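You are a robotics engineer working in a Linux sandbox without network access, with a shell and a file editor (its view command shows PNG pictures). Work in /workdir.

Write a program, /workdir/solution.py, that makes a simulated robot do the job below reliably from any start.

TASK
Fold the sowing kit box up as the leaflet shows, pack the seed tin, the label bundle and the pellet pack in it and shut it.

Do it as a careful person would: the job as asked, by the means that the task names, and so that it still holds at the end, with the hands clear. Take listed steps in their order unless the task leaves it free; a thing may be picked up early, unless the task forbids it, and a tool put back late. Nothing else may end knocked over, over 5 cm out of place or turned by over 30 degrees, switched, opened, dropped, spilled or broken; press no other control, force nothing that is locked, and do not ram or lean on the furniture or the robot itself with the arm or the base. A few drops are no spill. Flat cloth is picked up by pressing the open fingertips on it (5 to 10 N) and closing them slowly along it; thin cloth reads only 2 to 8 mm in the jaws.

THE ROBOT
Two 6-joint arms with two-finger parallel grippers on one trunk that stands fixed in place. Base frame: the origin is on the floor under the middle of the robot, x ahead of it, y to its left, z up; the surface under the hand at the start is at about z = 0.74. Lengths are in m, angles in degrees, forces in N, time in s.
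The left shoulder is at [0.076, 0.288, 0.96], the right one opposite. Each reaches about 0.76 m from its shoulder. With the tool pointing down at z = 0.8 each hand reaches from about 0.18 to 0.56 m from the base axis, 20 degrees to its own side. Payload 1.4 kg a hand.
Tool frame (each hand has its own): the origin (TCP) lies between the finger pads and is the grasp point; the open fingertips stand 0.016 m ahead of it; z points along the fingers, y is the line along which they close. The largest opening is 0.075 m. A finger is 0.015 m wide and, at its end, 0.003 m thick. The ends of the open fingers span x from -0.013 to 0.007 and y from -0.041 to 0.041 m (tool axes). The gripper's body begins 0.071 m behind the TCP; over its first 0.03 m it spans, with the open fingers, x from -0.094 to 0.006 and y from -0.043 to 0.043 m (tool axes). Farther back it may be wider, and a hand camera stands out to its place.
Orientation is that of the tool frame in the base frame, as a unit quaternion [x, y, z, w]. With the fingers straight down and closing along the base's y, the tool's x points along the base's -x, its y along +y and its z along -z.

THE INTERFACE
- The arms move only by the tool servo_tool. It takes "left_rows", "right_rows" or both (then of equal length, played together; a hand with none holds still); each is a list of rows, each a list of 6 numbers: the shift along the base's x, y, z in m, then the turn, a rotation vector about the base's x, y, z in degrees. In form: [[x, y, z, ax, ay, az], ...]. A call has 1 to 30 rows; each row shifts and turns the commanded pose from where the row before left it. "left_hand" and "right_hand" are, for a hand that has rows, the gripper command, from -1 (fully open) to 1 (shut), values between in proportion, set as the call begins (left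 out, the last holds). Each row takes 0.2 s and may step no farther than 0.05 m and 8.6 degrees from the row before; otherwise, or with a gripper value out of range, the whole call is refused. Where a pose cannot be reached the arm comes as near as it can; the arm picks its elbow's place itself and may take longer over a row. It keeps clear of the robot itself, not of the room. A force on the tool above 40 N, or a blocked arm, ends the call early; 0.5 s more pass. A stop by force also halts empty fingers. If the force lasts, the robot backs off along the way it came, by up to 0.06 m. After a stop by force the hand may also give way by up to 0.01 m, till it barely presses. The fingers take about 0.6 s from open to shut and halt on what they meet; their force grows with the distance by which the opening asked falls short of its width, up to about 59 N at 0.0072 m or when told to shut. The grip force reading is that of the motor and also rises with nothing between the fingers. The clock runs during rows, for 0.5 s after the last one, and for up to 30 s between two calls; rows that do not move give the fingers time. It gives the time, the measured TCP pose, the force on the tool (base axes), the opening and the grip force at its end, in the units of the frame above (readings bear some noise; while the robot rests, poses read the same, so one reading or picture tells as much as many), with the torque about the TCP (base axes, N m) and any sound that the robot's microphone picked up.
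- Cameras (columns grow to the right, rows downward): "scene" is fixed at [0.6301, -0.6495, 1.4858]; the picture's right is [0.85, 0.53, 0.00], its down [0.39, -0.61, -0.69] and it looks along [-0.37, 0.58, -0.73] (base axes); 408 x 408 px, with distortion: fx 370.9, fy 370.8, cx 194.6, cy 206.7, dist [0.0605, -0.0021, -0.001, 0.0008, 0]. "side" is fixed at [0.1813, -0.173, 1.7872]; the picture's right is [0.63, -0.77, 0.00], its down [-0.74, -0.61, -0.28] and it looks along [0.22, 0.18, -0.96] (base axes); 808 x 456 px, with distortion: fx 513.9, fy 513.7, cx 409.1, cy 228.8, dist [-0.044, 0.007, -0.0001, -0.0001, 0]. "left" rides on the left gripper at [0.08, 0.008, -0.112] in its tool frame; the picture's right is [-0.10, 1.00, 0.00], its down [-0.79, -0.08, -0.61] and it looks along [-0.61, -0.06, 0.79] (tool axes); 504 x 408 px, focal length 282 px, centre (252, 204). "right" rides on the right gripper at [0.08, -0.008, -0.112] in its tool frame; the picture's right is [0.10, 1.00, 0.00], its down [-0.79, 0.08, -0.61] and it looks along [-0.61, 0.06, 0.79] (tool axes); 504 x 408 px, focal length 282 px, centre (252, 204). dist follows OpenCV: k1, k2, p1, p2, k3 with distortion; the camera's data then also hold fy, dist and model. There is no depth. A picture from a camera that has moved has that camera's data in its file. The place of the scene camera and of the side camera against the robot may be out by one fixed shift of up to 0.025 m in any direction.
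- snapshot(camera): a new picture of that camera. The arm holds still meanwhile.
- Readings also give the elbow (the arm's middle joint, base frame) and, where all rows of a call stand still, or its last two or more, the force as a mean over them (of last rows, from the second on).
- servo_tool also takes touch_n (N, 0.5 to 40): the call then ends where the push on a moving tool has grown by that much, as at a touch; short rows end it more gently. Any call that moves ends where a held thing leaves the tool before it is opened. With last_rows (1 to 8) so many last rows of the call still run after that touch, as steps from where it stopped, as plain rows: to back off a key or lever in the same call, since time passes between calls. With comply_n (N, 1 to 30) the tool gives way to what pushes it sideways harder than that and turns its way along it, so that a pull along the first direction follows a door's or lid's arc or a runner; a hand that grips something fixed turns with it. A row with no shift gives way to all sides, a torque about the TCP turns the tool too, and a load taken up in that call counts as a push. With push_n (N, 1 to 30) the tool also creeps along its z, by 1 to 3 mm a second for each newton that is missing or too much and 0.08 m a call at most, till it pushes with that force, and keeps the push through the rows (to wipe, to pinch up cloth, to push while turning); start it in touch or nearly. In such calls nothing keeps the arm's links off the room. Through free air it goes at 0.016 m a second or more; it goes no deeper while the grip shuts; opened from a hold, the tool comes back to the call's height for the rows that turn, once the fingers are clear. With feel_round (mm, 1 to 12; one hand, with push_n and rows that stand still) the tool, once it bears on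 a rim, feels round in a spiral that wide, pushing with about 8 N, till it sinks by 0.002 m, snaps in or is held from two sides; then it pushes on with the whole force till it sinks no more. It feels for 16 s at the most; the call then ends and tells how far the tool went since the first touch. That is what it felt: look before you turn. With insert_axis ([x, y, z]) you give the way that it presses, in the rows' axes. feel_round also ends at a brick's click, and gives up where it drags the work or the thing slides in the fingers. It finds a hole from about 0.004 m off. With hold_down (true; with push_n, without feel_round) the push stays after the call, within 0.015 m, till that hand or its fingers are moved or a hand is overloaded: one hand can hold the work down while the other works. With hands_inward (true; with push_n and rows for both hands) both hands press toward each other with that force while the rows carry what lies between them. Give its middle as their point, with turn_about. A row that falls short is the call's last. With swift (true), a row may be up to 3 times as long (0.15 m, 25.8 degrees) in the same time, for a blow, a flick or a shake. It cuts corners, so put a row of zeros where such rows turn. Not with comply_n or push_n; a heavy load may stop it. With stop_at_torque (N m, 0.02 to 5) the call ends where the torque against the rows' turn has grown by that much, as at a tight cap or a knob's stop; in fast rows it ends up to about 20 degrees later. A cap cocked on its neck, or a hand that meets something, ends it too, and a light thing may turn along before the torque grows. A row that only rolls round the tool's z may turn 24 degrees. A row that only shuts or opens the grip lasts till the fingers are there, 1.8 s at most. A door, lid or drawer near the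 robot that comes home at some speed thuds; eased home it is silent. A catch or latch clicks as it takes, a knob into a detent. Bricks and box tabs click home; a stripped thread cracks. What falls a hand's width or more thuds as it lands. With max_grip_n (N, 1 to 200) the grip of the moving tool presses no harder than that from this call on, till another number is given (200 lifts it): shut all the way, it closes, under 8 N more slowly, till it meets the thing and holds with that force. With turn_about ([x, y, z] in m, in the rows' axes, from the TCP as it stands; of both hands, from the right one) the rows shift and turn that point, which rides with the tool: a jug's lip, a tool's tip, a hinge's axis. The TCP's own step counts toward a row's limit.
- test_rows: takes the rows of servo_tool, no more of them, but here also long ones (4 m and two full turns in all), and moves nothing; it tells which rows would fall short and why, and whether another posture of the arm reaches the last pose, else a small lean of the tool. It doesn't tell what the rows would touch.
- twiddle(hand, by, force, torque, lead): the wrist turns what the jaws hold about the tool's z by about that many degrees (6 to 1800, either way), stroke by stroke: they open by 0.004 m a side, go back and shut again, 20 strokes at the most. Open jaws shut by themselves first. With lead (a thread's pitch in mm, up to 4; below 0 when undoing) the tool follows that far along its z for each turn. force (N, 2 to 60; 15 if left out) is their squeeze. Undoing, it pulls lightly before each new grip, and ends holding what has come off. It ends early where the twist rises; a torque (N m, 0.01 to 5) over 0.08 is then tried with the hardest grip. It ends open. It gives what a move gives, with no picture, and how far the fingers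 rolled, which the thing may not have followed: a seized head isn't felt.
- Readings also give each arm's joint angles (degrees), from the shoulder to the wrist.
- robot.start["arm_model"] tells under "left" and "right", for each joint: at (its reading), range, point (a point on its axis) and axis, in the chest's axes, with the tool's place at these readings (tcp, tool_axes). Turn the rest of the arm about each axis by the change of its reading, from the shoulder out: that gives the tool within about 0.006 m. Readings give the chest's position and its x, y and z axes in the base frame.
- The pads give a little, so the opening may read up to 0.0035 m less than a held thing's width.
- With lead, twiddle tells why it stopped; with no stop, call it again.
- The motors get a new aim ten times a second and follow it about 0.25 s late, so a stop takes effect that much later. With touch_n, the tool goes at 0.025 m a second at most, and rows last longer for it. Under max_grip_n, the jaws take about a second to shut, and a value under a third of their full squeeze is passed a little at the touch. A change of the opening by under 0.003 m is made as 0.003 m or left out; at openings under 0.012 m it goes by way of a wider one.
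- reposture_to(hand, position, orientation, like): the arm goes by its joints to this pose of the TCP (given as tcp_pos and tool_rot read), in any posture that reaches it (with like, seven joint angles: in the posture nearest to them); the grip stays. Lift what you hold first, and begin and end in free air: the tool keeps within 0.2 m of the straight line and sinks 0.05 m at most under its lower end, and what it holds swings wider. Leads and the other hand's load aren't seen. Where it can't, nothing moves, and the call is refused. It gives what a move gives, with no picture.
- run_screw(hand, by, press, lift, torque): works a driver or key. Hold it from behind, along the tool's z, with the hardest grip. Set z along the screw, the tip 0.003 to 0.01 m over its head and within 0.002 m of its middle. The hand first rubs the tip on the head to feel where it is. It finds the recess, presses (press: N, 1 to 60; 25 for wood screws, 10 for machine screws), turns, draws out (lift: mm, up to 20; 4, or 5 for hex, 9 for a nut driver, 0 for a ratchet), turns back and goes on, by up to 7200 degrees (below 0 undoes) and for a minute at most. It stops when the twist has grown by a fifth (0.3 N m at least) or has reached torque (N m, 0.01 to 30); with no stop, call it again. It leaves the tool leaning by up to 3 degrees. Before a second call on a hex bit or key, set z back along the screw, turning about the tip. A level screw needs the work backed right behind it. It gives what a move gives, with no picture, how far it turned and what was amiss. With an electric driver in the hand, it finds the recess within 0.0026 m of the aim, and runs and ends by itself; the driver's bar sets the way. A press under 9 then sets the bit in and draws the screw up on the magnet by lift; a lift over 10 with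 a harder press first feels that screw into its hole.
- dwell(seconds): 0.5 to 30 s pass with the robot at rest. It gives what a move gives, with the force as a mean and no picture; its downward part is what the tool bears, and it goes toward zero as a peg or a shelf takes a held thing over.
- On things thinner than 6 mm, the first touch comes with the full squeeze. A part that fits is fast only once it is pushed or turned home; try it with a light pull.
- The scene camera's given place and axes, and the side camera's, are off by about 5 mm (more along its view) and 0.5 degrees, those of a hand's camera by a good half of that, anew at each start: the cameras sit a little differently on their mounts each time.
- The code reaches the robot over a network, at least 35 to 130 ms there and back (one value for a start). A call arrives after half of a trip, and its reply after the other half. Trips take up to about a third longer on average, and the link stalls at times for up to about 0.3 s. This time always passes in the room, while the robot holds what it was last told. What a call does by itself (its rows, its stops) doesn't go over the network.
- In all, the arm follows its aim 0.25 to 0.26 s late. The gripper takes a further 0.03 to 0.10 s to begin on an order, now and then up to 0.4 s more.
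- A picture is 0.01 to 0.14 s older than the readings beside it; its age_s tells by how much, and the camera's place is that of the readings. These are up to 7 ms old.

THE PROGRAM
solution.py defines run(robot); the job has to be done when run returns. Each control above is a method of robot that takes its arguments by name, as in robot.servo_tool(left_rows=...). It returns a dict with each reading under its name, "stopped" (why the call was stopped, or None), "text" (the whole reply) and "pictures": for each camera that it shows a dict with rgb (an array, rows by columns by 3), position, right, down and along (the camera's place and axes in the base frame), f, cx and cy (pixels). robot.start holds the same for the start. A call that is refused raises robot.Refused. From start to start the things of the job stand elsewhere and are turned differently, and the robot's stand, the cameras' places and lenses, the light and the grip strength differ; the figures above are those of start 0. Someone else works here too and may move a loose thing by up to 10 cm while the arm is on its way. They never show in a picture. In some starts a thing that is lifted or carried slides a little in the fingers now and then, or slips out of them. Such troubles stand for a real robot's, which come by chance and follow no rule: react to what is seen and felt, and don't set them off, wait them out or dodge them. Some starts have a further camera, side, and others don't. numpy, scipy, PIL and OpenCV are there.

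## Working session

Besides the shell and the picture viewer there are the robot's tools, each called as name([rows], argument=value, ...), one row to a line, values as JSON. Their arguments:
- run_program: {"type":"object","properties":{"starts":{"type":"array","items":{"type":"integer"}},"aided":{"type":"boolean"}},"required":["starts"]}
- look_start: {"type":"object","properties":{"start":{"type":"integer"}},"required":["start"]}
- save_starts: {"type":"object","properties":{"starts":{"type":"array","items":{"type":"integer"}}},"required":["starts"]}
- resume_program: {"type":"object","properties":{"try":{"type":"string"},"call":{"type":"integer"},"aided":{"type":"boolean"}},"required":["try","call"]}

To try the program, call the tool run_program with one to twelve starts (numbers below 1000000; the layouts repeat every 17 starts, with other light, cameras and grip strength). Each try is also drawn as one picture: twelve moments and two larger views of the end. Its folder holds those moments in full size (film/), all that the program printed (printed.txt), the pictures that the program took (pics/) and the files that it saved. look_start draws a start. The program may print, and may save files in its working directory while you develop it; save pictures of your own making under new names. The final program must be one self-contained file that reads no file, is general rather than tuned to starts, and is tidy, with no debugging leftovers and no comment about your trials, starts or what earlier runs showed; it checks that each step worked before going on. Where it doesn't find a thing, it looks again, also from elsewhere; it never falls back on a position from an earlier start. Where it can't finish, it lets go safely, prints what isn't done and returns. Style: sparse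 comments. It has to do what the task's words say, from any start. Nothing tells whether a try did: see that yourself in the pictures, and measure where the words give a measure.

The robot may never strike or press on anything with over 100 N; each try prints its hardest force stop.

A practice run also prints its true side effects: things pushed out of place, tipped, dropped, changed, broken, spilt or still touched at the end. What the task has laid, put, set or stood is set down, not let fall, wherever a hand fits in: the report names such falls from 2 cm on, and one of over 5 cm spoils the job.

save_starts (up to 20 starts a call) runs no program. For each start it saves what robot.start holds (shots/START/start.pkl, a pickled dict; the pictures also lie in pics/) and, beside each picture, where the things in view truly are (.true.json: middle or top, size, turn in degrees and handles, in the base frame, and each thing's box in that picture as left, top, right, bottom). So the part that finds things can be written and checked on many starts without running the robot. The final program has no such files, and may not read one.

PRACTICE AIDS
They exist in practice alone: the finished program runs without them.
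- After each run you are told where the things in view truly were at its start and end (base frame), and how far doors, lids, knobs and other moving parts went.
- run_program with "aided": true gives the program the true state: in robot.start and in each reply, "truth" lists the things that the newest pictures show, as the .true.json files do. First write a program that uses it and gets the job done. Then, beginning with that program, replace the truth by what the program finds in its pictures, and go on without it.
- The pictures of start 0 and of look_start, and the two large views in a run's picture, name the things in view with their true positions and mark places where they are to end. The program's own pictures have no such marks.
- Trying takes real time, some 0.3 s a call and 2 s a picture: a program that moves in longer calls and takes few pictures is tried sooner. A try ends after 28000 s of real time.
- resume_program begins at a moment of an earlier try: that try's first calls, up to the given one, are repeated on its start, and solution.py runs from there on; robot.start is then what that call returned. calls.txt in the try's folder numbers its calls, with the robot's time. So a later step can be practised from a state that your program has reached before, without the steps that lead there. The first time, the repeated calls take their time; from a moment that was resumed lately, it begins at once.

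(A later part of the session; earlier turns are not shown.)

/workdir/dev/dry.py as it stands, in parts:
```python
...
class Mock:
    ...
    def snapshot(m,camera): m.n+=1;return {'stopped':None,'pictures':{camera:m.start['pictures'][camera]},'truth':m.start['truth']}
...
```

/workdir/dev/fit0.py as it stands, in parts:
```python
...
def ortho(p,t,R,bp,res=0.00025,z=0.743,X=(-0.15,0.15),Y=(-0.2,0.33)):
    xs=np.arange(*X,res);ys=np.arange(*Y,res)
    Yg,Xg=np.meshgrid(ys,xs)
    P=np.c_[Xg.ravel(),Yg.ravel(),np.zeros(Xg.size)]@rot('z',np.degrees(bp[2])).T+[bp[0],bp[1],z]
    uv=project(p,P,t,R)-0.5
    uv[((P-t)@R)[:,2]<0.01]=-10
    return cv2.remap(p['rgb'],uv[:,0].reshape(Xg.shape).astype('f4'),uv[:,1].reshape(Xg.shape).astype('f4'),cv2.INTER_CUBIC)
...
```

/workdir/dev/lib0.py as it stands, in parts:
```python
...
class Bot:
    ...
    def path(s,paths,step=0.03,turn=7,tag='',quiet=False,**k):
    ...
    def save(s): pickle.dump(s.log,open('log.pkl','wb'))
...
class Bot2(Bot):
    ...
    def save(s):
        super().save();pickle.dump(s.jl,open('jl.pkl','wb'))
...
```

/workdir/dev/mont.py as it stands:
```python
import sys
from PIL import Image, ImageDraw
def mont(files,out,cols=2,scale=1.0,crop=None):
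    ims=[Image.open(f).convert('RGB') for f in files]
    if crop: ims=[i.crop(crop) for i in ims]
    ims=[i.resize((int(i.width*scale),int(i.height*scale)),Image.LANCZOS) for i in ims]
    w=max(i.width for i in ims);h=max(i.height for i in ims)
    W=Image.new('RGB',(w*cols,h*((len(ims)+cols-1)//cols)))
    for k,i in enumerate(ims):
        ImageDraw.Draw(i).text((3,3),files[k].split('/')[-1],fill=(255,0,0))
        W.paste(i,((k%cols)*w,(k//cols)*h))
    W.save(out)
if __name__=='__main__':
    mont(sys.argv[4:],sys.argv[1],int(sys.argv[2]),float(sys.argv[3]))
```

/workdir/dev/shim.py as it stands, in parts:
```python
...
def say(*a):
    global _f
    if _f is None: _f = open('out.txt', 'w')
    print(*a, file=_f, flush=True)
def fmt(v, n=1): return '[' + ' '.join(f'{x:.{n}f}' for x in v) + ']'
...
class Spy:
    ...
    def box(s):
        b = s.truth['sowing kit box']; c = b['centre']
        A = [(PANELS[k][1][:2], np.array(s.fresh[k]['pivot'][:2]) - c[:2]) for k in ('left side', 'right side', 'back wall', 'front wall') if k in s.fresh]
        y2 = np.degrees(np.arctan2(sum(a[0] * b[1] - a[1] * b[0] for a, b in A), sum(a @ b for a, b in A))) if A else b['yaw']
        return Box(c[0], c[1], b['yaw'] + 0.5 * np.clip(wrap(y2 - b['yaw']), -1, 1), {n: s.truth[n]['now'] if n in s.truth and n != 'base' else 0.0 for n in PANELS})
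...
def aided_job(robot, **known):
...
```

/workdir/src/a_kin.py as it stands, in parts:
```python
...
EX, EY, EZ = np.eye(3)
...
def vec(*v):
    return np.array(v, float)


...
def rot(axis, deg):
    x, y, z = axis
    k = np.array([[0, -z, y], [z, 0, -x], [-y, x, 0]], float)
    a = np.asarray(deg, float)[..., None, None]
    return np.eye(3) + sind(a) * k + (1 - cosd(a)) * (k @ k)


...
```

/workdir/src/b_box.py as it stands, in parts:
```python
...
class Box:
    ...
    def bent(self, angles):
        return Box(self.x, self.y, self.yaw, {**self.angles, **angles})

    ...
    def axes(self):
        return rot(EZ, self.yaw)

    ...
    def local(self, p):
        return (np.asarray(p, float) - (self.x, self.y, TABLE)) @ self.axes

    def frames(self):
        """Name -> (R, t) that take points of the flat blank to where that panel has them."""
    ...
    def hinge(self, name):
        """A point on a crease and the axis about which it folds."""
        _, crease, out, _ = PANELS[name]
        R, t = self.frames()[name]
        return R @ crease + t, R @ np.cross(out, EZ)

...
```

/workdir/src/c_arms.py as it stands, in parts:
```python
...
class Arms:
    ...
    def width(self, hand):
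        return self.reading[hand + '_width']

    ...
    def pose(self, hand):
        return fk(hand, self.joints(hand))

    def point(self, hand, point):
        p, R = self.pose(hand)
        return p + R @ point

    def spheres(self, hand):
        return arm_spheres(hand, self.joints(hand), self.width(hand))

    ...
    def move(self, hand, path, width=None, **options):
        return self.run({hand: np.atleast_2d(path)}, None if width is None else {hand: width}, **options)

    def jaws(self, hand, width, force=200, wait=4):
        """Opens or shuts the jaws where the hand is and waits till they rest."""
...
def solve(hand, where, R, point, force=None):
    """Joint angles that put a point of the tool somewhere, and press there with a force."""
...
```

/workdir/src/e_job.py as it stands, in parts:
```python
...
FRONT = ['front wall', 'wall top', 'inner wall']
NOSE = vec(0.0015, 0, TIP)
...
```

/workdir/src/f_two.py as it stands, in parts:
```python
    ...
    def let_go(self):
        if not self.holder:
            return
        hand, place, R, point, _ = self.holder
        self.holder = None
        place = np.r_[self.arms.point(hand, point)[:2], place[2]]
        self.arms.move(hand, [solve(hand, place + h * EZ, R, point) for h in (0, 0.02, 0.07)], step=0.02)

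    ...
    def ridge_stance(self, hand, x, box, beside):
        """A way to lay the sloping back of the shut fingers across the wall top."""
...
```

View /workdir/pics/m.png

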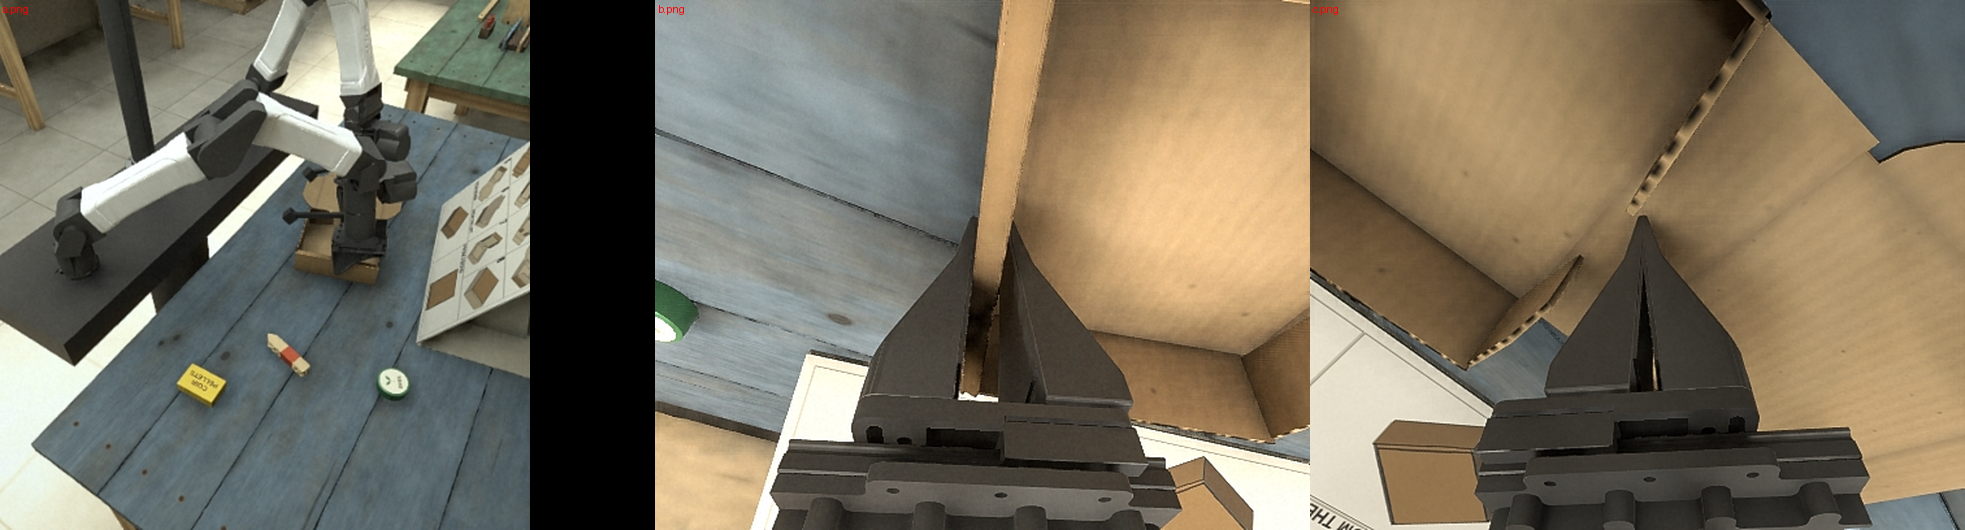

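```bash
cd /workdir && ls runs/0*/*.png | grep -v film | head -80 | tr '\n' ' '; ls pics | tr '\n' ' '; cat dev/top.py
```

```text
runs/002_start0/b1.png runs/002_start0/b2.png runs/002_start0/b3.png runs/002_start0/b4.png runs/002_start0/l1.png runs/002_start0/l2.png runs/002_start0/l3.png runs/002_start0/l4.png runs/002_start0/s.png runs/002_start0/sc.png runs/003_start0/l00.png runs/003_start0/l01.png runs/003_start0/l02.png runs/003_start0/l03.png runs/003_start0/l04.png runs/003_start0/l05.png runs/003_start0/l06.png runs/003_start0/l07.png runs/003_start0/l08.png runs/003_start0/l09.png runs/003_start0/l10.png runs/003_start0/l11.png runs/003_start0/l12.png runs/003_start0/l13.png runs/003_start0/l14.png runs/003_start0/l15.png runs/003_start0/r00.png runs/003_start0/r01.png runs/003_start0/r02.png runs/003_start0/r03.png runs/003_start0/r04.png runs/003_start0/r05.png runs/003_start0/r06.png runs/003_start0/r07.png runs/003_start0/r08.png runs/003_start0/scene.png runs/003_start0/side.png runs/004_start0/a0.png runs/004_start0/a1.png runs/004_start0/a2.png runs/004_start0/a3.png runs/004_start0/a4.png runs/004_start0/a5.png runs/004_start0/a6.png runs/004_start0/a7.png runs/004_start0/a8.png runs/005_start0/a1.png runs/005_start0/a3.png runs/005_start0/a4.png runs/005_start0/a5.png runs/005_start0/a6.png runs/005_start0/a7.png runs/005_start0/a8.png runs/006_start0/a1.png runs/006_start0/a3.png runs/006_start0/a5.png runs/006_start0/a6.png runs/006_start0/a7.png runs/006_start0/a8.png runs/007_start0/a1.png runs/007_start0/a3.png runs/007_start0/a5.png runs/007_start0/a6.png runs/007_start0/a7.png runs/007_start0/a8.png runs/008_start0/a1.png runs/008_start0/a3.png runs/008_start0/a4.png runs/008_start0/a5.png runs/008_start0/a6.png runs/008_start0/a7.png runs/008_start0/a8.png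 runs/009_start0/a1.png runs/009_start0/a3.png runs/009_start0/a4.png runs/009_start0/a5.png runs/009_start0/a6.png runs/009_start0/a7.png runs/009_start0/a8.png runs/010_start0/a1.png m.png m1.png m2.png import sys;sys.path.insert(0,'dev')
from fit0 import *
res=0.0035
tiles=[]
for s in range(17):
    st=pickle.load(open(f'shots/{s}/start.pkl','rb'));p=st['pictures']['side'];t,R=campose(p)
    xs=np.arange(0.95,0.0,-res);ys=np.arange(0.7,-0.5,-res)
    Y,X=np.meshgrid(ys,xs);P=np.c_[X.ravel(),Y.ravel(),np.full(X.size,0.74)]
    uv=project(p,P,t,R)-0.5
    o=cv2.remap(p['rgb'],uv[:,0].reshape(X.shape).astype('f4'),uv[:,1].reshape(X.shape).astype('f4'),cv2.INTER_LINEAR)
    for x in (0.2,0.4,0.6):
        for y in (-0.3,0,0.3): cv2.circle(o,(int((0.7-y)/res),int((0.95-x)/res)),2,(255,0,0),-1)
    cv2.putText(o,str(s),(4,18),0,0.6,(255,255,0),2);tiles.append(o)
tiles+= [tiles[0]*0]*3
Image.fromarray(np.vstack([np.hstack(tiles[i*5:i*5+5]) for i in range(4)])).save('pics/m.png')
```

```bash
cd /workdir && python dev/mont.py pics/m.png 5 0.5 runs/003_start0/l*.png runs/003_start0/r*.png
```

```text
(no output)
```

View /workdir/pics/m.png

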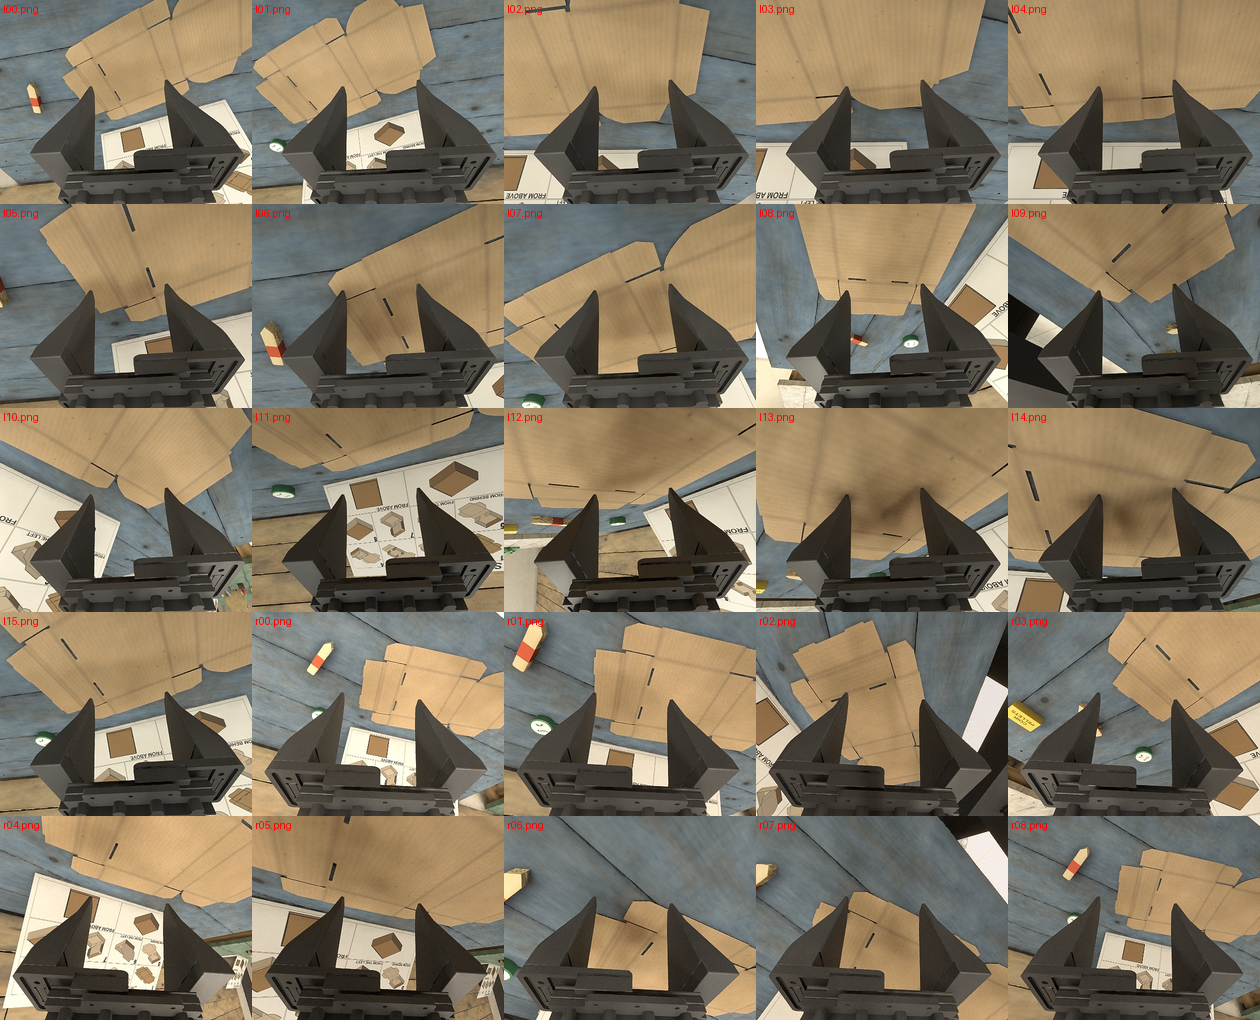

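```bash
cd /workdir && cat dev/fit0.py | head -30; cat dev/fit2.py | head -40; cat dev/fit1.py | head -70
```

```text
import sys,pickle,json;sys.path.insert(0,'dev')
from lib0 import *
from scipy.ndimage import map_coordinates,gaussian_filter
def campose(p):
    R=np.c_[p['right'],p['down'],p['along']];U,_,V=np.linalg.svd(R);return np.array(p['position'],float),U@V
def project(p,P,t,R):
    c=(P-t)@R;x=c[:,0]/c[:,2];y=c[:,1]/c[:,2]
    if 'dist' in p:
        k1,k2,p1,p2,k3=p['dist'];r=x*x+y*y;g=1+k1*r+k2*r*r+k3*r**3
        x,y=x*g+2*p1*x*y+p2*(r+2*x*x),y*g+p1*(r+2*y*y)+2*p2*x*y
    return np.c_[p['f']*x+p['cx'],p.get('fy',p['f'])*y+p['cy']]
def ortho(p,t,R,bp,res=0.00025,z=0.743,X=(-0.15,0.15),Y=(-0.2,0.33)):
    xs=np.arange(*X,res);ys=np.arange(*Y,res)
    Yg,Xg=np.meshgrid(ys,xs)
    P=np.c_[Xg.ravel(),Yg.ravel(),np.zeros(Xg.size)]@rot('z',np.degrees(bp[2])).T+[bp[0],bp[1],z]
    uv=project(p,P,t,R)-0.5
    uv[((P-t)@R)[:,2]<0.01]=-10
    return cv2.remap(p['rgb'],uv[:,0].reshape(Xg.shape).astype('f4'),uv[:,1].reshape(Xg.shape).astype('f4'),cv2.INTER_CUBIC)
if __name__=='__main__':
    L=pickle.load(open('runs/003_start0/log.pkl','rb'));bp=json.load(open('dev/poses.json'))[0]
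    out=[]
    for c,n,r in L:
        if n in('side','l01'):
            p=r['pictures'][c];o=ortho(p,*campose(p),bp,res=0.000333)
            for x in np.arange(-0.14,0.15,0.02): cv2.line(o,(0,int(round((x+0.15)/0.000333))),(2000,int(round((x+0.15)/0.000333))),(255,255,255) if abs(x)>1e-6 else (255,0,0),1)
            for y in np.arange(-0.18,0.33,0.02): cv2.line(o,(int(round((y+0.2)/0.000333)),0),(int(round((y+0.2)/0.000333)),2000),(255,255,255) if abs(y)>1e-6 else (255,0,0),1)
            out.append(o)
    Image.fromarray(np.vstack(out)).save('pics/m.png')
import sys;sys.path.insert(0,'dev')
from fit1 import *
import fit1
L=pickle.load(open('runs/003_start0/log.pkl','rb'));bp=json.load(open('dev/poses.json'))[0]
res={r[0]:r for r in pickle.load(open('dev/res.pkl','rb'))}
B=rot('z',np.degrees(bp[2]));b0=np.array([bp[0],bp[1],0.74])
CT={};d=pickle.load(open('shots/0/start.pkl','rb'))
for c in HANDS:
    t,R=campose(d['pictures'][c]);T=Rot.from_quat(d[c+'_tool_rot']).as_matrix();CT[c]=(T.T@(t-d[c+'_tcp_pos']),T.T@R)
P,N,I=samples(HALF,SLOT)
V=[]
for c,name,r in L:
    if c not in HANDS or name in('l13','l14','r06'): continue
    p=r['pictures'][c];t,R=campose(p);T=R@CT[c][1].T;tcp=t-T@CT[c][0];q=ik(c,tcp,T)[0]
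    ok,P3,m,n=measure(p,res[name][2],res[name][3],P,N,3)
    V.append((c,name,p,q,ok,P3,m,n))
ns=I.max()//2+1
# each segment: offset at both ends
SG=segs(HALF,SLOT);U=np.array([np.linalg.norm(P[i]-SG[I[i]][I[i]%2])/np.linalg.norm(SG[I[i]][0]-SG[I[i]][1]) for i in range(len(P))])
def cam(c,q,x):
    p,T=fk(c,q+x[:6]);return p+T@(CT[c][0]+x[6:9]/1e3),T@Rot.from_rotvec(np.radians(x[9:12])).as_matrix()@CT[c][1]
nv=len(V)
def f(x,split=False):
    out=[];o=x[24:24+2*ns].reshape(ns,2)/1e3;off=o[I//2,0]*(1-U)+o[I//2,1]*U;e=x[24+2*ns:].reshape(nv,6)
    for k,(c,name,p,q,ok,P3,m,n) in enumerate(V):
        t,R=cam(c,q+e[k],x[:12] if c=='left' else x[12:24])
        Q=P3+np.c_[N*off[:,None],0*off]
        out.append(((project(p,Q[ok],B.T@(t-b0),B.T@R)-m[ok])*n[ok]).sum(1)/0.3)
    if split: return out
    pr=np.tile([3]*6+[3]*3+[0.4]*3,2)
    return np.r_[np.concatenate(out),x[:24]/pr,x[24:24+2*ns]/4,e.ravel()/0.15]
x=least_squares(f,np.zeros(24+2*ns+6*nv),loss='soft_l1').x
print(np.round(x[:24].reshape(2,12),2))
e=x[24+2*ns:].reshape(nv,6)
for v,r,ee in zip(V,f(x,True),e): print(v[1],np.round(np.median(abs(r))*0.3,2),np.round(ee,2),np.round(v[3]))
o=x[24:24+2*ns].reshape(ns,2)
for k in sorted(set(I//2)):
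    a,b=SG[2*k];dd=unit(b-a);n=np.array([dd[1],-dd[0]]);print(np.round(a*1e3+n*o[k,0],1),np.round(b*1e3+n*o[k,1],1),sum((v[4]&(I//2==k)).sum() for v in V))
import sys;sys.path.insert(0,'dev')
from fit0 import *
HALF=np.array([(0,-179),(29,-179),(30,-181.5),(62,-181.5),(63,-179),(77,-179),(79.5,-131.5),(79.5,-128),(82.5,-128),(82.5,-75),(85,-75),(85,-135),(118,-135),(129,-115),(129,-74),(131,-74),(131,74),(129,74),(129,110),(118,130),(85,130),(85,75),(81,75),(81,127),(78,127),(78,132),(86,134.5),(95,141),(104,151),(112,163),(118,176),(118,247),(79,262),(79,269),(74,269),(61,310),(0,310)])/1e3
SLOT=np.array([(28,-73),(28,-69),(64,-69),(64,-73)])/1e3
def segs(H,S):
    out=[]
    for poly,closed in((H,0),(S,1)):
        n=len(poly)
        for i in range(n-1+closed):
            a,b=poly[i],poly[(i+1)%n]
            out.append((a,b));out.append((b*[-1,1],a*[-1,1]))
    return out
def samples(H,S,step=0.004):
    P=[];N=[];I=[]
    for k,(a,b) in enumerate(segs(H,S)):
        L=np.linalg.norm(b-a)
        if L<0.006: continue
        d=(b-a)/L;n=max(1,int((L-0.004)/step))
        for t in (np.arange(n)+0.5)/n:
            P.append(a+d*(0.002+t*(L-0.004)));N.append([d[1],-d[0]]);I.append(k)
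    return np.array(P),np.array(N),np.array(I)
def measure(p,t,R,P,N,rng):
    rgb=p['rgb'].astype('f4')
    # t,R camera in box frame (z=0 table)
    z=np.where(((t[:2]-P)*N).sum(1)>0,0.0,TH)
    P3=np.c_[P,z]
    uv=project(p,P3,t,R);T=project(p,P3+np.c_[-N[:,1],N[:,0],0*z]*1e-3,t,R)-uv
    n=np.c_[T[:,1],-T[:,0]];n/=np.linalg.norm(n,axis=1)[:,None]
    o=project(p,P3+np.c_[N,0*z]*1e-3,t,R)-uv;n*=np.sign((o*n).sum(1))[:,None]
    s=np.arange(-rng-3,rng+3.01,0.5)
    G=uv[:,None]+s[None,:,None]*n[:,None]-0.5
    h,w=rgb.shape[:2]
    ok=(G[...,0].min(1)>1)&(G[...,0].max(1)<w-2)&(G[...,1].min(1)>1)&(G[...,1].max(1)<h-2)&(((P3-t)@R)[:,2]>0.02)
    V=cv2.remap(rgb,G[...,0].astype('f4'),G[...,1].astype('f4'),cv2.INTER_LINEAR)
    C=(V[...,0]-V[...,2])/(V[...,0]+V[...,2]+10)
    g=V[:,:-4,0]-V[:,4:,0];g=g[:,4:-4];sc=s[6:-6]
    good=(C[:,:-12]>0.15)&(C[:,12:]<-0.03)&(V[:,12:,2]>70)
    g=np.where(good,g,0);k=g.argmax(1);i=np.arange(len(k))
    ok&=(g[i,k]>25)&(k>0)&(k<g.shape[1]-1)
    g=V[:,:-4,0]-V[:,4:,0];g=g[:,4:-4];k=np.clip(k,1,g.shape[1]-2)
    a,b,c=g[i,k-1],g[i,k],g[i,k+1];d=np.clip(0.5*(a-c)/(a-2*b+c-1e-6),-1,1)
    return ok,P3,uv+n*(sc[k]+0.5*d)[:,None],n
TH=0.003
def fit(p,t,R,P,N,rngs=(30,20,10,5,3,3)):
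    t0,R0=t,R;x=np.zeros(6)
    get=lambda x:(t0+x[:3],Rot.from_rotvec(x[3:]).as_matrix()@R0)
    for rng in rngs:
        ok,P3,m,n=measure(p,*get(x),P,N,rng)
        f=lambda x:np.r_[((project(p,P3[ok],*get(x))-m[ok])*n[ok]).sum(1),x[:3]/0.03,x[3:]/0.15]
        r=least_squares(f,x,loss='cauchy',f_scale=max(0.5,rng/6),x_scale=[.001]*3+[.003]*3);x=r.x
    sd=np.sqrt(np.diag(np.linalg.inv(r.jac.T@r.jac)))*0.5
    return *get(x),ok.sum(),np.median(abs(r.fun[:-6])),sd
if __name__=='__main__':
    L=pickle.load(open('runs/003_start0/log.pkl','rb'));bp=json.load(open('dev/poses.json'))[0]
    B=rot('z',np.degrees(bp[2]));b0=np.array([bp[0],bp[1],0.74])
    P,N,I=samples(HALF,SLOT)
    res=[];CT={};d=pickle.load(open('shots/0/start.pkl','rb'))
    for c in HANDS:
        t,R=campose(d['pictures'][c]);T=Rot.from_quat(d[c+'_tool_rot']).as_matrix();CT[c]=(T.T@(t-d[c+'_tcp_pos']),T.T@R);print(CT[c])
        q=joints_of(c,d[c+'_joint angles']);print(q,fk(c,q)[0],d[c+'_tcp_pos'],ik(c,np.array(d[c+'_tcp_pos']),T))
    for c,name,r in L:
        p=r['pictures'][c];t,R=campose(p);tb,Rb=B.T@(t-b0),B.T@R
        t1,R1,n,e,sd=fit(p,tb,Rb,P,N)
        res.append((name,p,t1,R1,n,e))
        dR=B@R1@R.T;s=''
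        if c in HANDS:
            T=R@CT[c][1].T;tcp=t-T@CT[c][0]
            s=f"tcp {np.round((B@t1+b0+dR@(tcp-t)-tcp)*1e3,1)} toolrot {np.round(T.T@rv(dR),1)} q {np.round(ik(c,tcp,T)[0])}"
        print(name,n,round(e,2),np.round((B@t1+b0-t)*1e3,1),s,'sd',np.round(sd[:3]*1e3,1))
    pickle.dump(res,open('dev/res.pkl','wb'))
```

```bash
cd /workdir && python dev/fit2.py 2>&1 | tail -32; cat > dev/slot.py <<'E'
import sys;sys.path.insert(0,'dev')
from fit0 import *
res={r[0]:r for r in pickle.load(open('dev/res.pkl','rb'))}
out=[]
for n in('l04','l05','l06','l08','r05','r01'):
    _,p,t,R,_,_=res[n]
    o=ortho(p,t,R,(0,0,0),res=0.0001,z=0.003,X=(-0.07,0.07),Y=(-0.085,-0.06))
    for y in np.arange(-0.085,-0.06,0.005): cv2.line(o,(int(round((y+0.085)/0.0001)),0),(int(round((y+0.085)/0.0001)),2000),(255,255,255) if abs(y+0.07)>1e-6 else (255,0,0),1)
    out.append(np.vstack([o[:500],o[900:]]))
Image.fromarray(np.hstack(out)).save('pics/m.png')
E
python dev/slot.py
```

```text
r03 0.1 [ 0.06 -0.03 -0.01  0.    0.01  0.03] [ 36.  36.  76.  68.  -0. -71.]
r04 0.09 [-0.02 -0.01  0.07  0.22  0.05  0.23] [42. 30. 88. 32.  1. -3.]
r05 0.1 [ 0.01  0.08  0.12  0.19 -0.09  0.29] [47. 43. 86. 21. -1. -7.]
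r07 0.1 [-0.19  0.2  -0.06 -0.29 -0.16 -0.07] [49. 48. 71. 76.  1. -9.]
r08 0.12 [ 0.18 -0.18 -0.03 -0.05  0.07 -0.09] [ 37.  30.  62.  88.   0. -13.]
[   0.  -177.8] [  29.  -177.7] 98
[  30.  -180.8] [  62.  -180.8] 136
[  63.  -177.9] [  77.  -177.6] 16
[  75.9 -178.9] [  79.2 -131.5] 101
[  82.5 -128. ] [ 82.5 -75. ] 0
[ 85. -75.] [  85. -135.] 0
[  85.  -133.1] [ 118.  -133.3] 64
[ 117.4 -134.7] [ 127.9 -114.4] 47
[ 128.6 -115. ] [128.2 -74. ] 174
[130.2 -74. ] [130.3  74. ] 674
[128.5  74. ] [128.4 110. ] 48
[128.7 109.8] [118.4 130.2] 20
[118. 130.] [ 85.  130.2] 65
[ 84.9 130. ] [85.3 75. ] 15
[81.4 75. ] [ 81.6 127. ] 20
[ 77.8 132.8] [ 85.8 135.3] 4
[ 86.2 134.3] [ 95.2 140.8] 10
[ 94.7 141.2] [103.7 151.3] 26
[103.3 151.5] [110.8 163.8] 18
[110.6 163.6] [117.2 176.4] 21
[117.7 176. ] [117.8 247. ] 51
[118.3 247.7] [ 79.4 263. ] 78
[ 78.9 262. ] [ 78.9 269. ] 2
[ 73.2 268.8] [ 60.9 310. ] 34
[ 61.  310.2] [  0.  310.1] 74
[ 28. -69.] [ 64. -69.] 0
[ 64. -73.] [ 28. -73.] 0
```

View /workdir/pics/m.png

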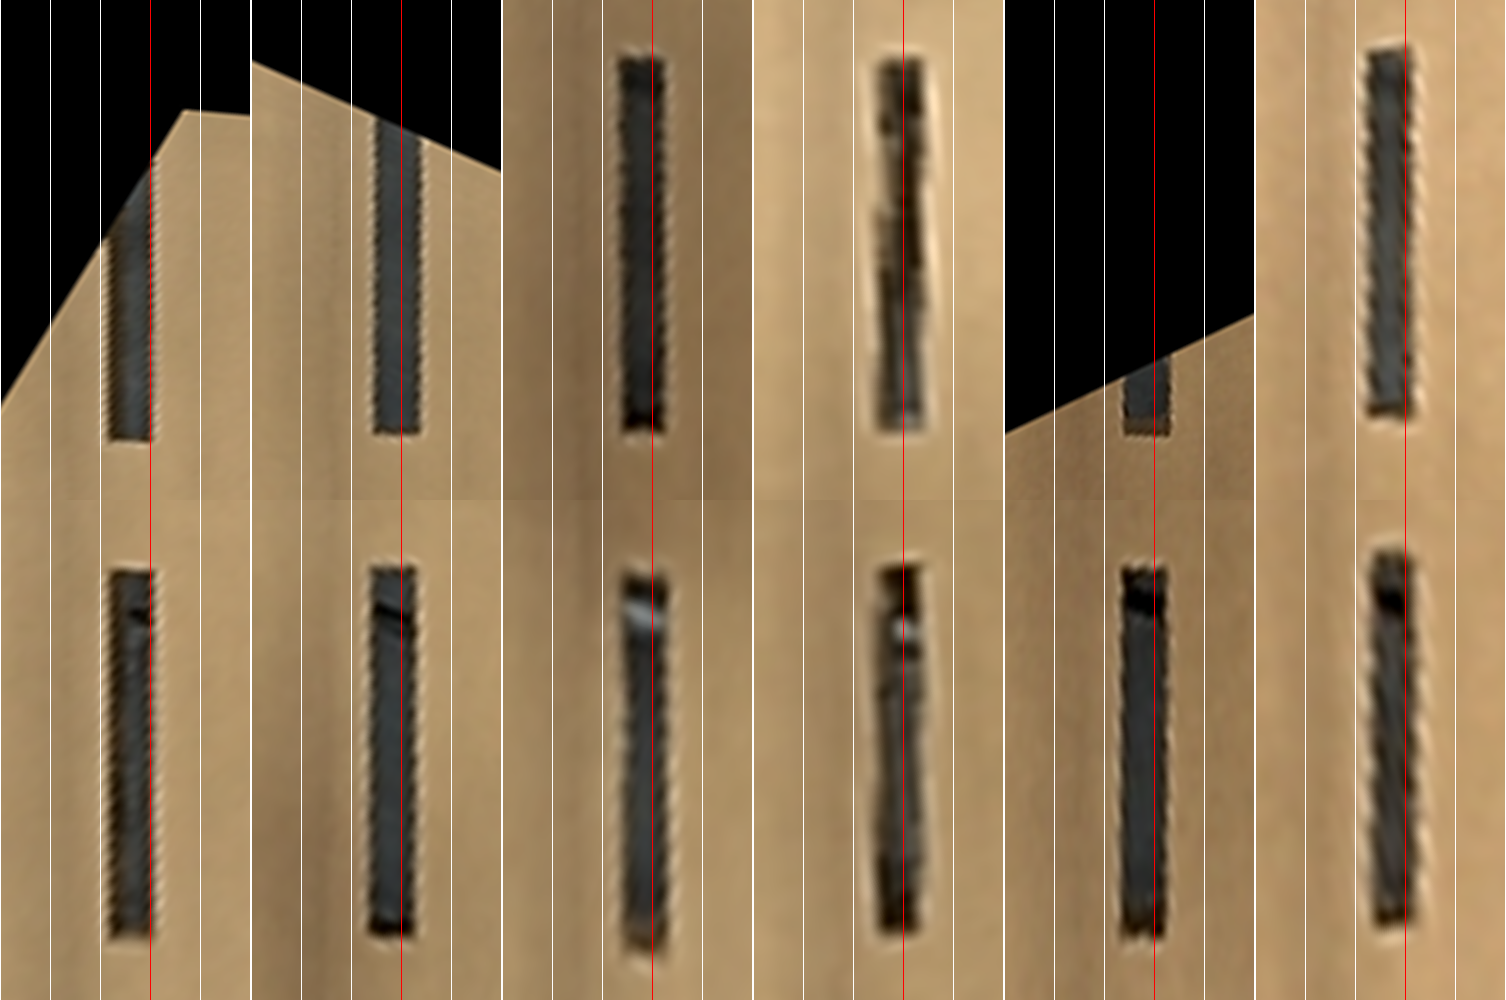

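```bash
cd /workdir && cat > dev/t8.py <<'E'
def run(robot):
    spy,job=aided_job(robot)
    self=job;arms=job.arms;hand='right'
    def tell(w):
        a={n:spy.truth[n]['now'] for n in FRONT}
        b=job.box.bent(a);R,t=b.frames()['inner wall']
        say(w,fmt(a.values()),'tab',fmt(b.local(R@vec(0,-0.1808,0.0015)+t)*1e3,2),arms.reading[hand+'_grip_force'],arms.width(hand),repr(arms.reading['text'][-200:]) if 'ound' in arms.reading.get('text','') else '')
    p,R=arms.pose(hand);here=arms.point(hand,NOSE);axis=job.box.hinge('front wall')[1]
    def go(roll,f,dy=0):
        arms.move(hand,[solve(hand,here+dy*job.box.axes[:,1],rot(axis,roll)@R,NOSE,-f*EZ)]*2);tell(f'roll {roll} f {f}')
    go(-8,5,0.001)
    arms.jaws(hand,0,200);tell('hard')
    for r in (-14,-20,-8,0,6,-8): go(r,8)
    for w in (0.008,0.011,0.014,0.008):
        arms.jaws(hand,w,200);tell(f'w {w}')
    self.let_go()
    beside=arms.spheres(hand)
    score, ridge = max((self.ridge_stance('left', x, job.box, beside) for x in (-0.06,-0.045,0.045,0.06)), key=lambda r: r[0])
    say(score,fmt(job.box.local(ridge[1])*1e3))
E
./mk dev/t8.py 0 043 374; tail -1 /tmp/dry/out.txt
```

```text
dry ok, calls 19
-inf [-60.0 -72.0 54.0]
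```

resume_program(try="runs/043_start0", call=374, aided=true)

```text
start 0: the program ran to its end; ended at 646 s after 19 calls; force stops 1, the hardest at 40 N; side effects: kit box front is still touched; kit box inner is still touched; picture: runs/044_start0/film.png
truly, at the start (base frame, m): sowing kit box middle [0.406, 0.093, 0.741], turned 16.0 degrees; seed tin middle [0.613, -0.158, 0.75], turned 118.0 degrees; sowing kit box inside top [0.406, 0.094, 0.743], turned 16.0 degrees; label bundle middle [0.431, -0.2, 0.749], turned -17.0 degrees; pellet pack middle [0.342, -0.332, 0.75], turned -178.0 degrees; sowing kit box left side middle [0.305, 0.063, 0.741], turned to -0.0 degrees (shut 90.0, open 0.0); sowing kit box left back ear middle [0.277, 0.159, 0.741], turned to 0.0 degrees (shut 90.0, open 0.0); sowing kit box left front ear middle [0.334, -0.036, 0.741], turned to -0.0 degrees (shut 90.0, open 0.0); sowing kit box back wall middle [0.378, 0.189, 0.741], turned to -0.0 degrees (shut 90.0, open 0.0); sowing kit box front wall middle [0.435, -0.004, 0.741], turned to -0.0 degrees (shut 90.0, open 0.0); sowing kit box wall top middle [0.442, -0.03, 0.741], turned to -0.0 degrees (shut 90.0, open 0.0); sowing kit box inner wall middle [0.45, -0.056, 0.741], turned to 0.0 degrees (shut 90.0, open 0.0); sowing kit box right side middle [0.508, 0.122, 0.741], turned to -0.0 degrees (shut 90.0, open 0.0); sowing kit box left lid wing middle [0.258, 0.257, 0.741], turned to 0.0 degrees (shut 90.0, open 0.0); sowing kit box lid middle [0.351, 0.281, 0.741], turned to 0.0 degrees (shut 90.0, open 0.0); sowing kit box right back ear middle [0.479, 0.218, 0.741], turned to 0.0 degrees (shut 90.0, open 0.0)
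truly, at the end (base frame, m): sowing kit box middle [0.406, 0.098, 0.742], turned 14.0 degrees; seed tin middle [0.613, -0.158, 0.75], turned 118.0 degrees; sowing kit box inside top [0.406, 0.1, 0.744], turned 14.0 degrees; label bundle middle [0.431, -0.2, 0.749], turned -17.0 degrees; pellet pack middle [0.342, -0.332, 0.75], turned -178.0 degrees; sowing kit box inner wall middle [0.423, 0.03, 0.769], turned to 110.0 degrees (shut 90.0, open 0.0); sowing kit box front wall middle [0.425, 0.024, 0.766], turned to 90.5 degrees (shut 90.0, open 0.0); sowing kit box wall top middle [0.424, 0.027, 0.791], turned to 70.1 degrees (shut 90.0, open 0.0); sowing kit box right back ear middle [0.44, 0.187, 0.767], turned to 81.0 degrees (shut 90.0, open 0.0); sowing kit box right side middle [0.485, 0.118, 0.767], turned to 88.4 degrees (shut 90.0, open 0.0); sowing kit box left side middle [0.326, 0.078, 0.766], turned to 88.4 degrees (shut 90.0, open 0.0); sowing kit box left back ear middle [0.333, 0.159, 0.766], turned to 82.0 degrees (shut 90.0, open 0.0); sowing kit box back wall middle [0.381, 0.196, 0.742], turned to 0.1 degrees (shut 90.0, open 0.0); sowing kit box lid middle [0.357, 0.288, 0.742], turned to 0.0 degrees (shut 90.0, open 0.0); sowing kit box right lid wing middle [0.449, 0.315, 0.743], turned to 0.1 degrees (shut 90.0, open 0.0); sowing kit box left lid wing middle [0.264, 0.268, 0.742], turned to 0.2 degrees (shut 90.0, open 0.0)
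truly, parts that move: sowing kit box left side turns from 90 (shut) to 0 (open) degrees: -0 at the start, -0 to 90 on the way, 88.4 at the end; sowing kit box left back ear turns from 90 (shut) to 0 (open) degrees: 0 at the start, 0 to 82.5 on the way, 82 at the end; sowing kit box left front ear turns from 90 (shut) to 0 (open) degrees: -0 at the start, -0 to 94.8 on the way, 90 at the end; sowing kit box back wall turns from 90 (shut) to 0 (open) degrees: -0 at the start, -7.3 to 5.5 on the way, 0.1 at the end; sowing kit box front wall turns from 90 (shut) to 0 (open) degrees: -0 at the start, -0 to 90.7 on the way, 90.5 at the end; sowing kit box wall top turns from 90 (shut) to 0 (open) degrees: -0 at the start, -0 to 97.1 on the way, 70.1 at the end; sowing kit box inner wall turns from 90 (shut) to 0 (open) degrees: 0 at the start, 0 to 113.3 on the way, 110 at the end; sowing kit box right side turns from 90 (shut) to 0 (open) degrees: -0 at the start, -0 to 90 on the way, 88.4 at the end
```

```bash
cd /workdir && ./oe | cut -c1-200
```

```text
== box 398 91 16.2 tilt1 FW=90 WT=69 IW=111 LS=89 LFE=90 LBE=82 RS=90 RFE=90 RBE=81
#376 R[5 -73 14] w8 f[-2 0 -4]
roll -8 f 5 [90.1 68.7 113.3] tab [-0.00 -71.98 2.79] 31.6 0.0085
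#377 R[6 -74 14] w8 f[-1 -2 -4]  box 398 91 16.2
#378 R[6 -74 14] w8 f[-1 -1 -5]
hard [90.1 68.7 113.3] tab [-0.00 -71.98 2.79] 31.5 0.0085
#379 R[6 -72 13] w9 f[-3 -4 -7] BW=-1 L=1 box 398 90 16.2
roll -14 f 8 [90.0 68.7 113.0] tab [0.00 -71.73 2.79] 59.1 0.0092
#380 R[6 -73 13] w10 f[-4 -8 -9] BW=-7 L=6 box 399 90 16.2 tilt2
roll -20 f 8 [89.9 68.7 113.2] tab [-0.00 -71.90 2.81] 59.2 0.0104
#381 R[6 -73 14] w8 f[0 0 -6] IW=109 BW=0 L=0 box 398 90 16.2
roll -8 f 8 [89.9 68.7 108.7] tab [0.00 -68.03 2.84] 58.4 0.0085
#382 R[4 -70 18] w9 f[3 3 -8] IW=107 BW=2 box 399 90 16.2 tilt2
roll 0 f 8 [90.5 68.7 107.0] tab [0.00 -66.56 2.82] 58.9 0.0089
#383 R[4 -69 27] w9 f[5 6 -11] IW=106 BW=6 box 399 91 16.3 tilt5
roll 6 f 8 [90.5 68.7 105.9] tab [0.00 -65.61 2.89] 58.7 0.0092
#384 R[5 -70 18] w8 f[1 1 -2] IW=108 BW=1 LS=88 box 400 91 16.4 tilt1 stopped in row 3 (right hand): the force on the tool passed its limit at 40 N (the readings are from after the stop); the
roll -8 f 8 [90.4 68.7 108.5] tab [-0.00 -67.85 2.77] 58.8 0.0085
#385 R[4 -71 18] w9 f[1 1 0]  box 400 92 16.2 tilt1
#386 R[4 -71 18] w9 f[0 1 0]
w 0.008 [90.4 68.7 108.0] tab [-0.00 -67.42 2.79] 9.2 0.0092
#387 R[5 -71 18] w12 f[1 0 0] IW=107 BW=0 RBE=80 box 400 92 16.2
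#388 R[5 -71 18] w12 f[0 1 -1]
w 0.011 [89.9 68.7 107.0] tab [0.00 -66.57 2.93] 5.0 0.0118
#389 R[5 -70 18] w13 f[-2 0 -1] IW=105 box 400 91 16.3
#390 R[5 -70 18] w13 f[0 1 -1]
w 0.014 [89.6 68.7 104.9] tab [-0.00 -64.78 3.16] 5.3 0.0133
#391 R[5 -72 19] w9 f[0 1 -2] IW=110 box 400 94 16.2
#392 R[5 -72 18] w9 f[0 0 0]
w 0.008 [90.5 68.7 110.5] tab [0.00 -69.57 2.71] 11.5 0.0092
#393 L[32 48 100] w0 f[-1 0 0] RS=88 RBE=81 box 406 98 14.1
-inf [-60.0 -72.0 54.0]
```

```bash
cd /workdir && cat > dev/t8.py <<'E'
def run(robot):
    spy,job=aided_job(robot)
    self=job;arms=job.arms;hand='right'
    def tell(w):
        for c in ('side','right','scene'):
            spy.snapshot(c)
            if 'wall top' in spy.fresh and 'inner wall' in spy.fresh: break
        else: w+=' STALE'
        a={n:spy.truth[n]['now'] for n in FRONT}
        b=job.box.bent(a);R,t=b.frames()['inner wall']
        say(w,c,fmt(a.values()),'tab',fmt(b.local(R@vec(0,-0.1808,0.0015)+t)*1e3,2),arms.reading[hand+'_grip_force'],arms.width(hand))
    p,R=arms.pose(hand);here=arms.point(hand,NOSE);axis=job.box.hinge('front wall')[1]
    def go(roll,f,dy=0):
        arms.move(hand,[solve(hand,here+dy*job.box.axes[:,1],rot(axis,roll)@R,NOSE,-f*EZ)]*2);tell(f'roll {roll} f {f}')
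    go(-8,3,0.002)
    for w in (0.008,0.0125,0.008,0.0125):
        arms.jaws(hand,w,200);tell(f'w {w}')
    for r,f in ((-4,5),(0,7),(4,7),(0,7),(-4,7),(-8,3)): go(r,f,0.002)
    for w in (0.016,0.02,0.026,0.035):
        arms.jaws(hand,w,200);tell(f'w {w}')
E
./mk dev/t8.py 0 043 374
```

```text
dry ok, calls 39
```

resume_program(try="runs/043_start0", call=374, aided=true)

```text
start 0: the program ran to its end; ended at 647 s after 39 calls; force stops 0; side effects: kit box is still touched; kit box back is still touched; picture: runs/045_start0/film.png
truly, at the start (base frame, m): sowing kit box middle [0.406, 0.093, 0.741], turned 16.0 degrees; seed tin middle [0.613, -0.158, 0.75], turned 118.0 degrees; sowing kit box inside top [0.406, 0.094, 0.743], turned 16.0 degrees; label bundle middle [0.431, -0.2, 0.749], turned -17.0 degrees; pellet pack middle [0.342, -0.332, 0.75], turned -178.0 degrees; sowing kit box left side middle [0.305, 0.063, 0.741], turned to -0.0 degrees (shut 90.0, open 0.0); sowing kit box left back ear middle [0.277, 0.159, 0.741], turned to 0.0 degrees (shut 90.0, open 0.0); sowing kit box left front ear middle [0.334, -0.036, 0.741], turned to -0.0 degrees (shut 90.0, open 0.0); sowing kit box back wall middle [0.378, 0.189, 0.741], turned to -0.0 degrees (shut 90.0, open 0.0); sowing kit box front wall middle [0.435, -0.004, 0.741], turned to -0.0 degrees (shut 90.0, open 0.0); sowing kit box wall top middle [0.442, -0.03, 0.741], turned to -0.0 degrees (shut 90.0, open 0.0); sowing kit box inner wall middle [0.45, -0.056, 0.741], turned to 0.0 degrees (shut 90.0, open 0.0); sowing kit box right side middle [0.508, 0.122, 0.741], turned to -0.0 degrees (shut 90.0, open 0.0); sowing kit box left lid wing middle [0.258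, 0.257, 0.741], turned to 0.0 degrees (shut 90.0, open 0.0); sowing kit box lid middle [0.351, 0.281, 0.741], turned to 0.0 degrees (shut 90.0, open 0.0); sowing kit box right back ear middle [0.479, 0.218, 0.741], turned to 0.0 degrees (shut 90.0, open 0.0)
truly, at the end (base frame, m): sowing kit box middle [0.399, 0.09, 0.741], turned 16.0 degrees; seed tin middle [0.613, -0.158, 0.75], turned 118.0 degrees; sowing kit box inside top [0.398, 0.092, 0.743], turned 16.0 degrees; label bundle middle [0.431, -0.2, 0.749], turned -17.0 degrees; pellet pack middle [0.342, -0.332, 0.75], turned -178.0 degrees; sowing kit box front wall middle [0.42, 0.016, 0.766], turned to 89.6 degrees (shut 90.0, open 0.0); sowing kit box inner wall middle [0.418, 0.023, 0.768], turned to 103.5 degrees (shut 90.0, open 0.0); sowing kit box back wall middle [0.37, 0.187, 0.741], turned to 0.0 degrees (shut 90.0, open 0.0); sowing kit box wall top middle [0.419, 0.019, 0.79], turned to 75.4 degrees (shut 90.0, open 0.0); sowing kit box left front ear middle [0.369, 0.005, 0.766], turned to 89.6 degrees (shut 90.0, open 0.0); sowing kit box left back ear middle [0.324, 0.148, 0.766], turned to 82.3 degrees (shut 90.0, open 0.0); sowing kit box right back ear middle [0.43, 0.18, 0.766], turned to 80.5 degrees (shut 90.0, open 0.0); sowing kit box lid middle [0.344, 0.278, 0.741], turned to -0.0 degrees (shut 90.0, open 0.0); sowing kit box left side middle [0.32, 0.067, 0.766], turned to 88.8 degrees (shut 90.0, open 0.0); sowing kit box right side middle [0.477, 0.113, 0.766], turned to 89.6 degrees (shut 90.0, open 0.0); sowing kit box left lid wing middle [0.251, 0.254, 0.742], turned to 0.1 degrees (shut 90.0, open 0.0)
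truly, parts that move: sowing kit box left side turns from 90 (shut) to 0 (open) degrees: -0 at the start, -0 to 89.2 on the way, 88.8 at the end; sowing kit box left back ear turns from 90 (shut) to 0 (open) degrees: 0 at the start, 0 to 82.3 on the way, 82.3 at the end; sowing kit box left front ear turns from 90 (shut) to 0 (open) degrees: -0 at the start, -0 to 89.6 on the way, 89.6 at the end; sowing kit box back wall turns from 90 (shut) to 0 (open) degrees: -0 at the start, -0 to 0.5 on the way, 0 at the end; sowing kit box front wall turns from 90 (shut) to 0 (open) degrees: -0 at the start, -0 to 90.5 on the way, 89.6 at the end; sowing kit box wall top turns from 90 (shut) to 0 (open) degrees: -0 at the start, -0 to 75.4 on the way, 75.4 at the end; sowing kit box inner wall turns from 90 (shut) to 0 (open) degrees: 0 at the start, 0 to 113.2 on the way, 103.5 at the end; sowing kit box right side turns from 90 (shut) to 0 (open) degrees: -0 at the start, -0 to 89.8 on the way, 89.6 at the end
```

```bash
cd /workdir && ./oe | cut -c1-200
```

```text
== box 398 91 16.2 tilt1 FW=90 WT=69 IW=111 LS=89 LFE=90 LBE=82 RS=90 RFE=90 RBE=81
#376 R[5 -73 15] w8 f[-2 -1 -2]
roll -8 f 3 side [90.1 66.7 113.2] tab [-0.00 -70.27 2.98] 31.7 0.0085
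#378 R[6 -73 15] w8 f[-2 -1 -3]  box 398 91 16.2
#379 R[6 -73 15] w8 f[-1 -1 -4]
w 0.008 side [90.1 66.7 113.2] tab [-0.00 -70.27 2.98] 31.8 0.0085
#381 R[6 -72 14] w13 f[1 1 -2] WT=70 IW=104
#382 R[6 -72 14] w13 f[0 0 -2]
w 0.0125 side [89.5 70.2 104.5] tab [0.00 -65.66 2.91] 1.4 0.0129
#384 R[6 -73 14] w9 f[0 0 -2] IW=110
#385 R[6 -73 14] w9 f[0 -2 -3]
w 0.008 side [90.0 69.8 110.3] tab [0.00 -70.30 2.65] 9.4 0.0092
#387 R[5 -73 12] w12 f[0 -1 0] IW=108
#388 R[5 -73 12] w12 f[0 0 0]
w 0.0125 side [89.8 69.7 108.1] tab [0.00 -68.33 2.72] 0.1 0.0122
#390 R[3 -72 7] w12 f[0 0 -2]
roll -4 f 5 side [89.7 69.8 107.6] tab [-0.00 -67.99 2.74] 0.8 0.0122
#392 R[2 -72 7] w13 f[0 0 -4] WT=69 IW=109
roll 0 f 7 side [90.5 68.7 109.1] tab [-0.00 -68.36 2.73] 5.6 0.0129
#394 R[1 -74 7] w14 f[2 2 -4] WT=73 IW=107
roll 4 f 7 side [90.5 73.0 107.2] tab [0.00 -70.26 2.23] 10.4 0.0141
#396 R[1 -73 7] w13 f[0 0 0] WT=75 IW=105 box 399 91 16.9 stopped in row 2 (right hand): the held thing left the tool; the commanded pose is now the measured one
roll 0 f 7 side [90.5 74.9 105.4] tab [-0.00 -70.29 2.02] 1.9 0.0126
#398 R[1 -74 5] w12 f[-3 -1 -5]  box 399 91 16.8
roll -4 f 7 side [89.8 75.4 104.8] tab [-0.00 -70.19 2.04] 0.1 0.0122
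#400 R[2 -74 5] w12 f[-1 -1 1] IW=104 box 399 90 16.2
roll -8 f 3 side [89.6 75.4 103.5] tab [-0.00 -69.08 2.08] 0.0 0.0122
#402 R[2 -73 5] w16 f[-1 -1 0]  box 399 89 16.2
#403 R[2 -73 5] w16 f[-1 0 -1]
w 0.016 side [89.6 75.4 103.5] tab [-0.00 -69.08 2.08] 0.2 0.0163
#405 R[1 -75 5] w20 f[-1 0 0]  box 399 90 16.2
#406 R[1 -75 5] w20 f[-1 -1 -1]
w 0.02 side [89.6 75.4 103.5] tab [-0.00 -69.08 2.08] 0.1 0.0204
#408 R[1 -75 5] w26 f[-1 -1 -1]
#409 R[1 -75 5] w26 f[-1 -1 0]
w 0.026 side [89.6 75.4 103.5] tab [-0.00 -69.08 2.08] 0.1 0.0263
#411 R[0 -76 5] w35 f[0 -1 -1]
#412 R[0 -76 5] w35 f[-1 0 -1] RBE=80
w 0.035 side [89.6 75.4 103.5] tab [-0.00 -69.08 2.08] 0.1 0.0352
```

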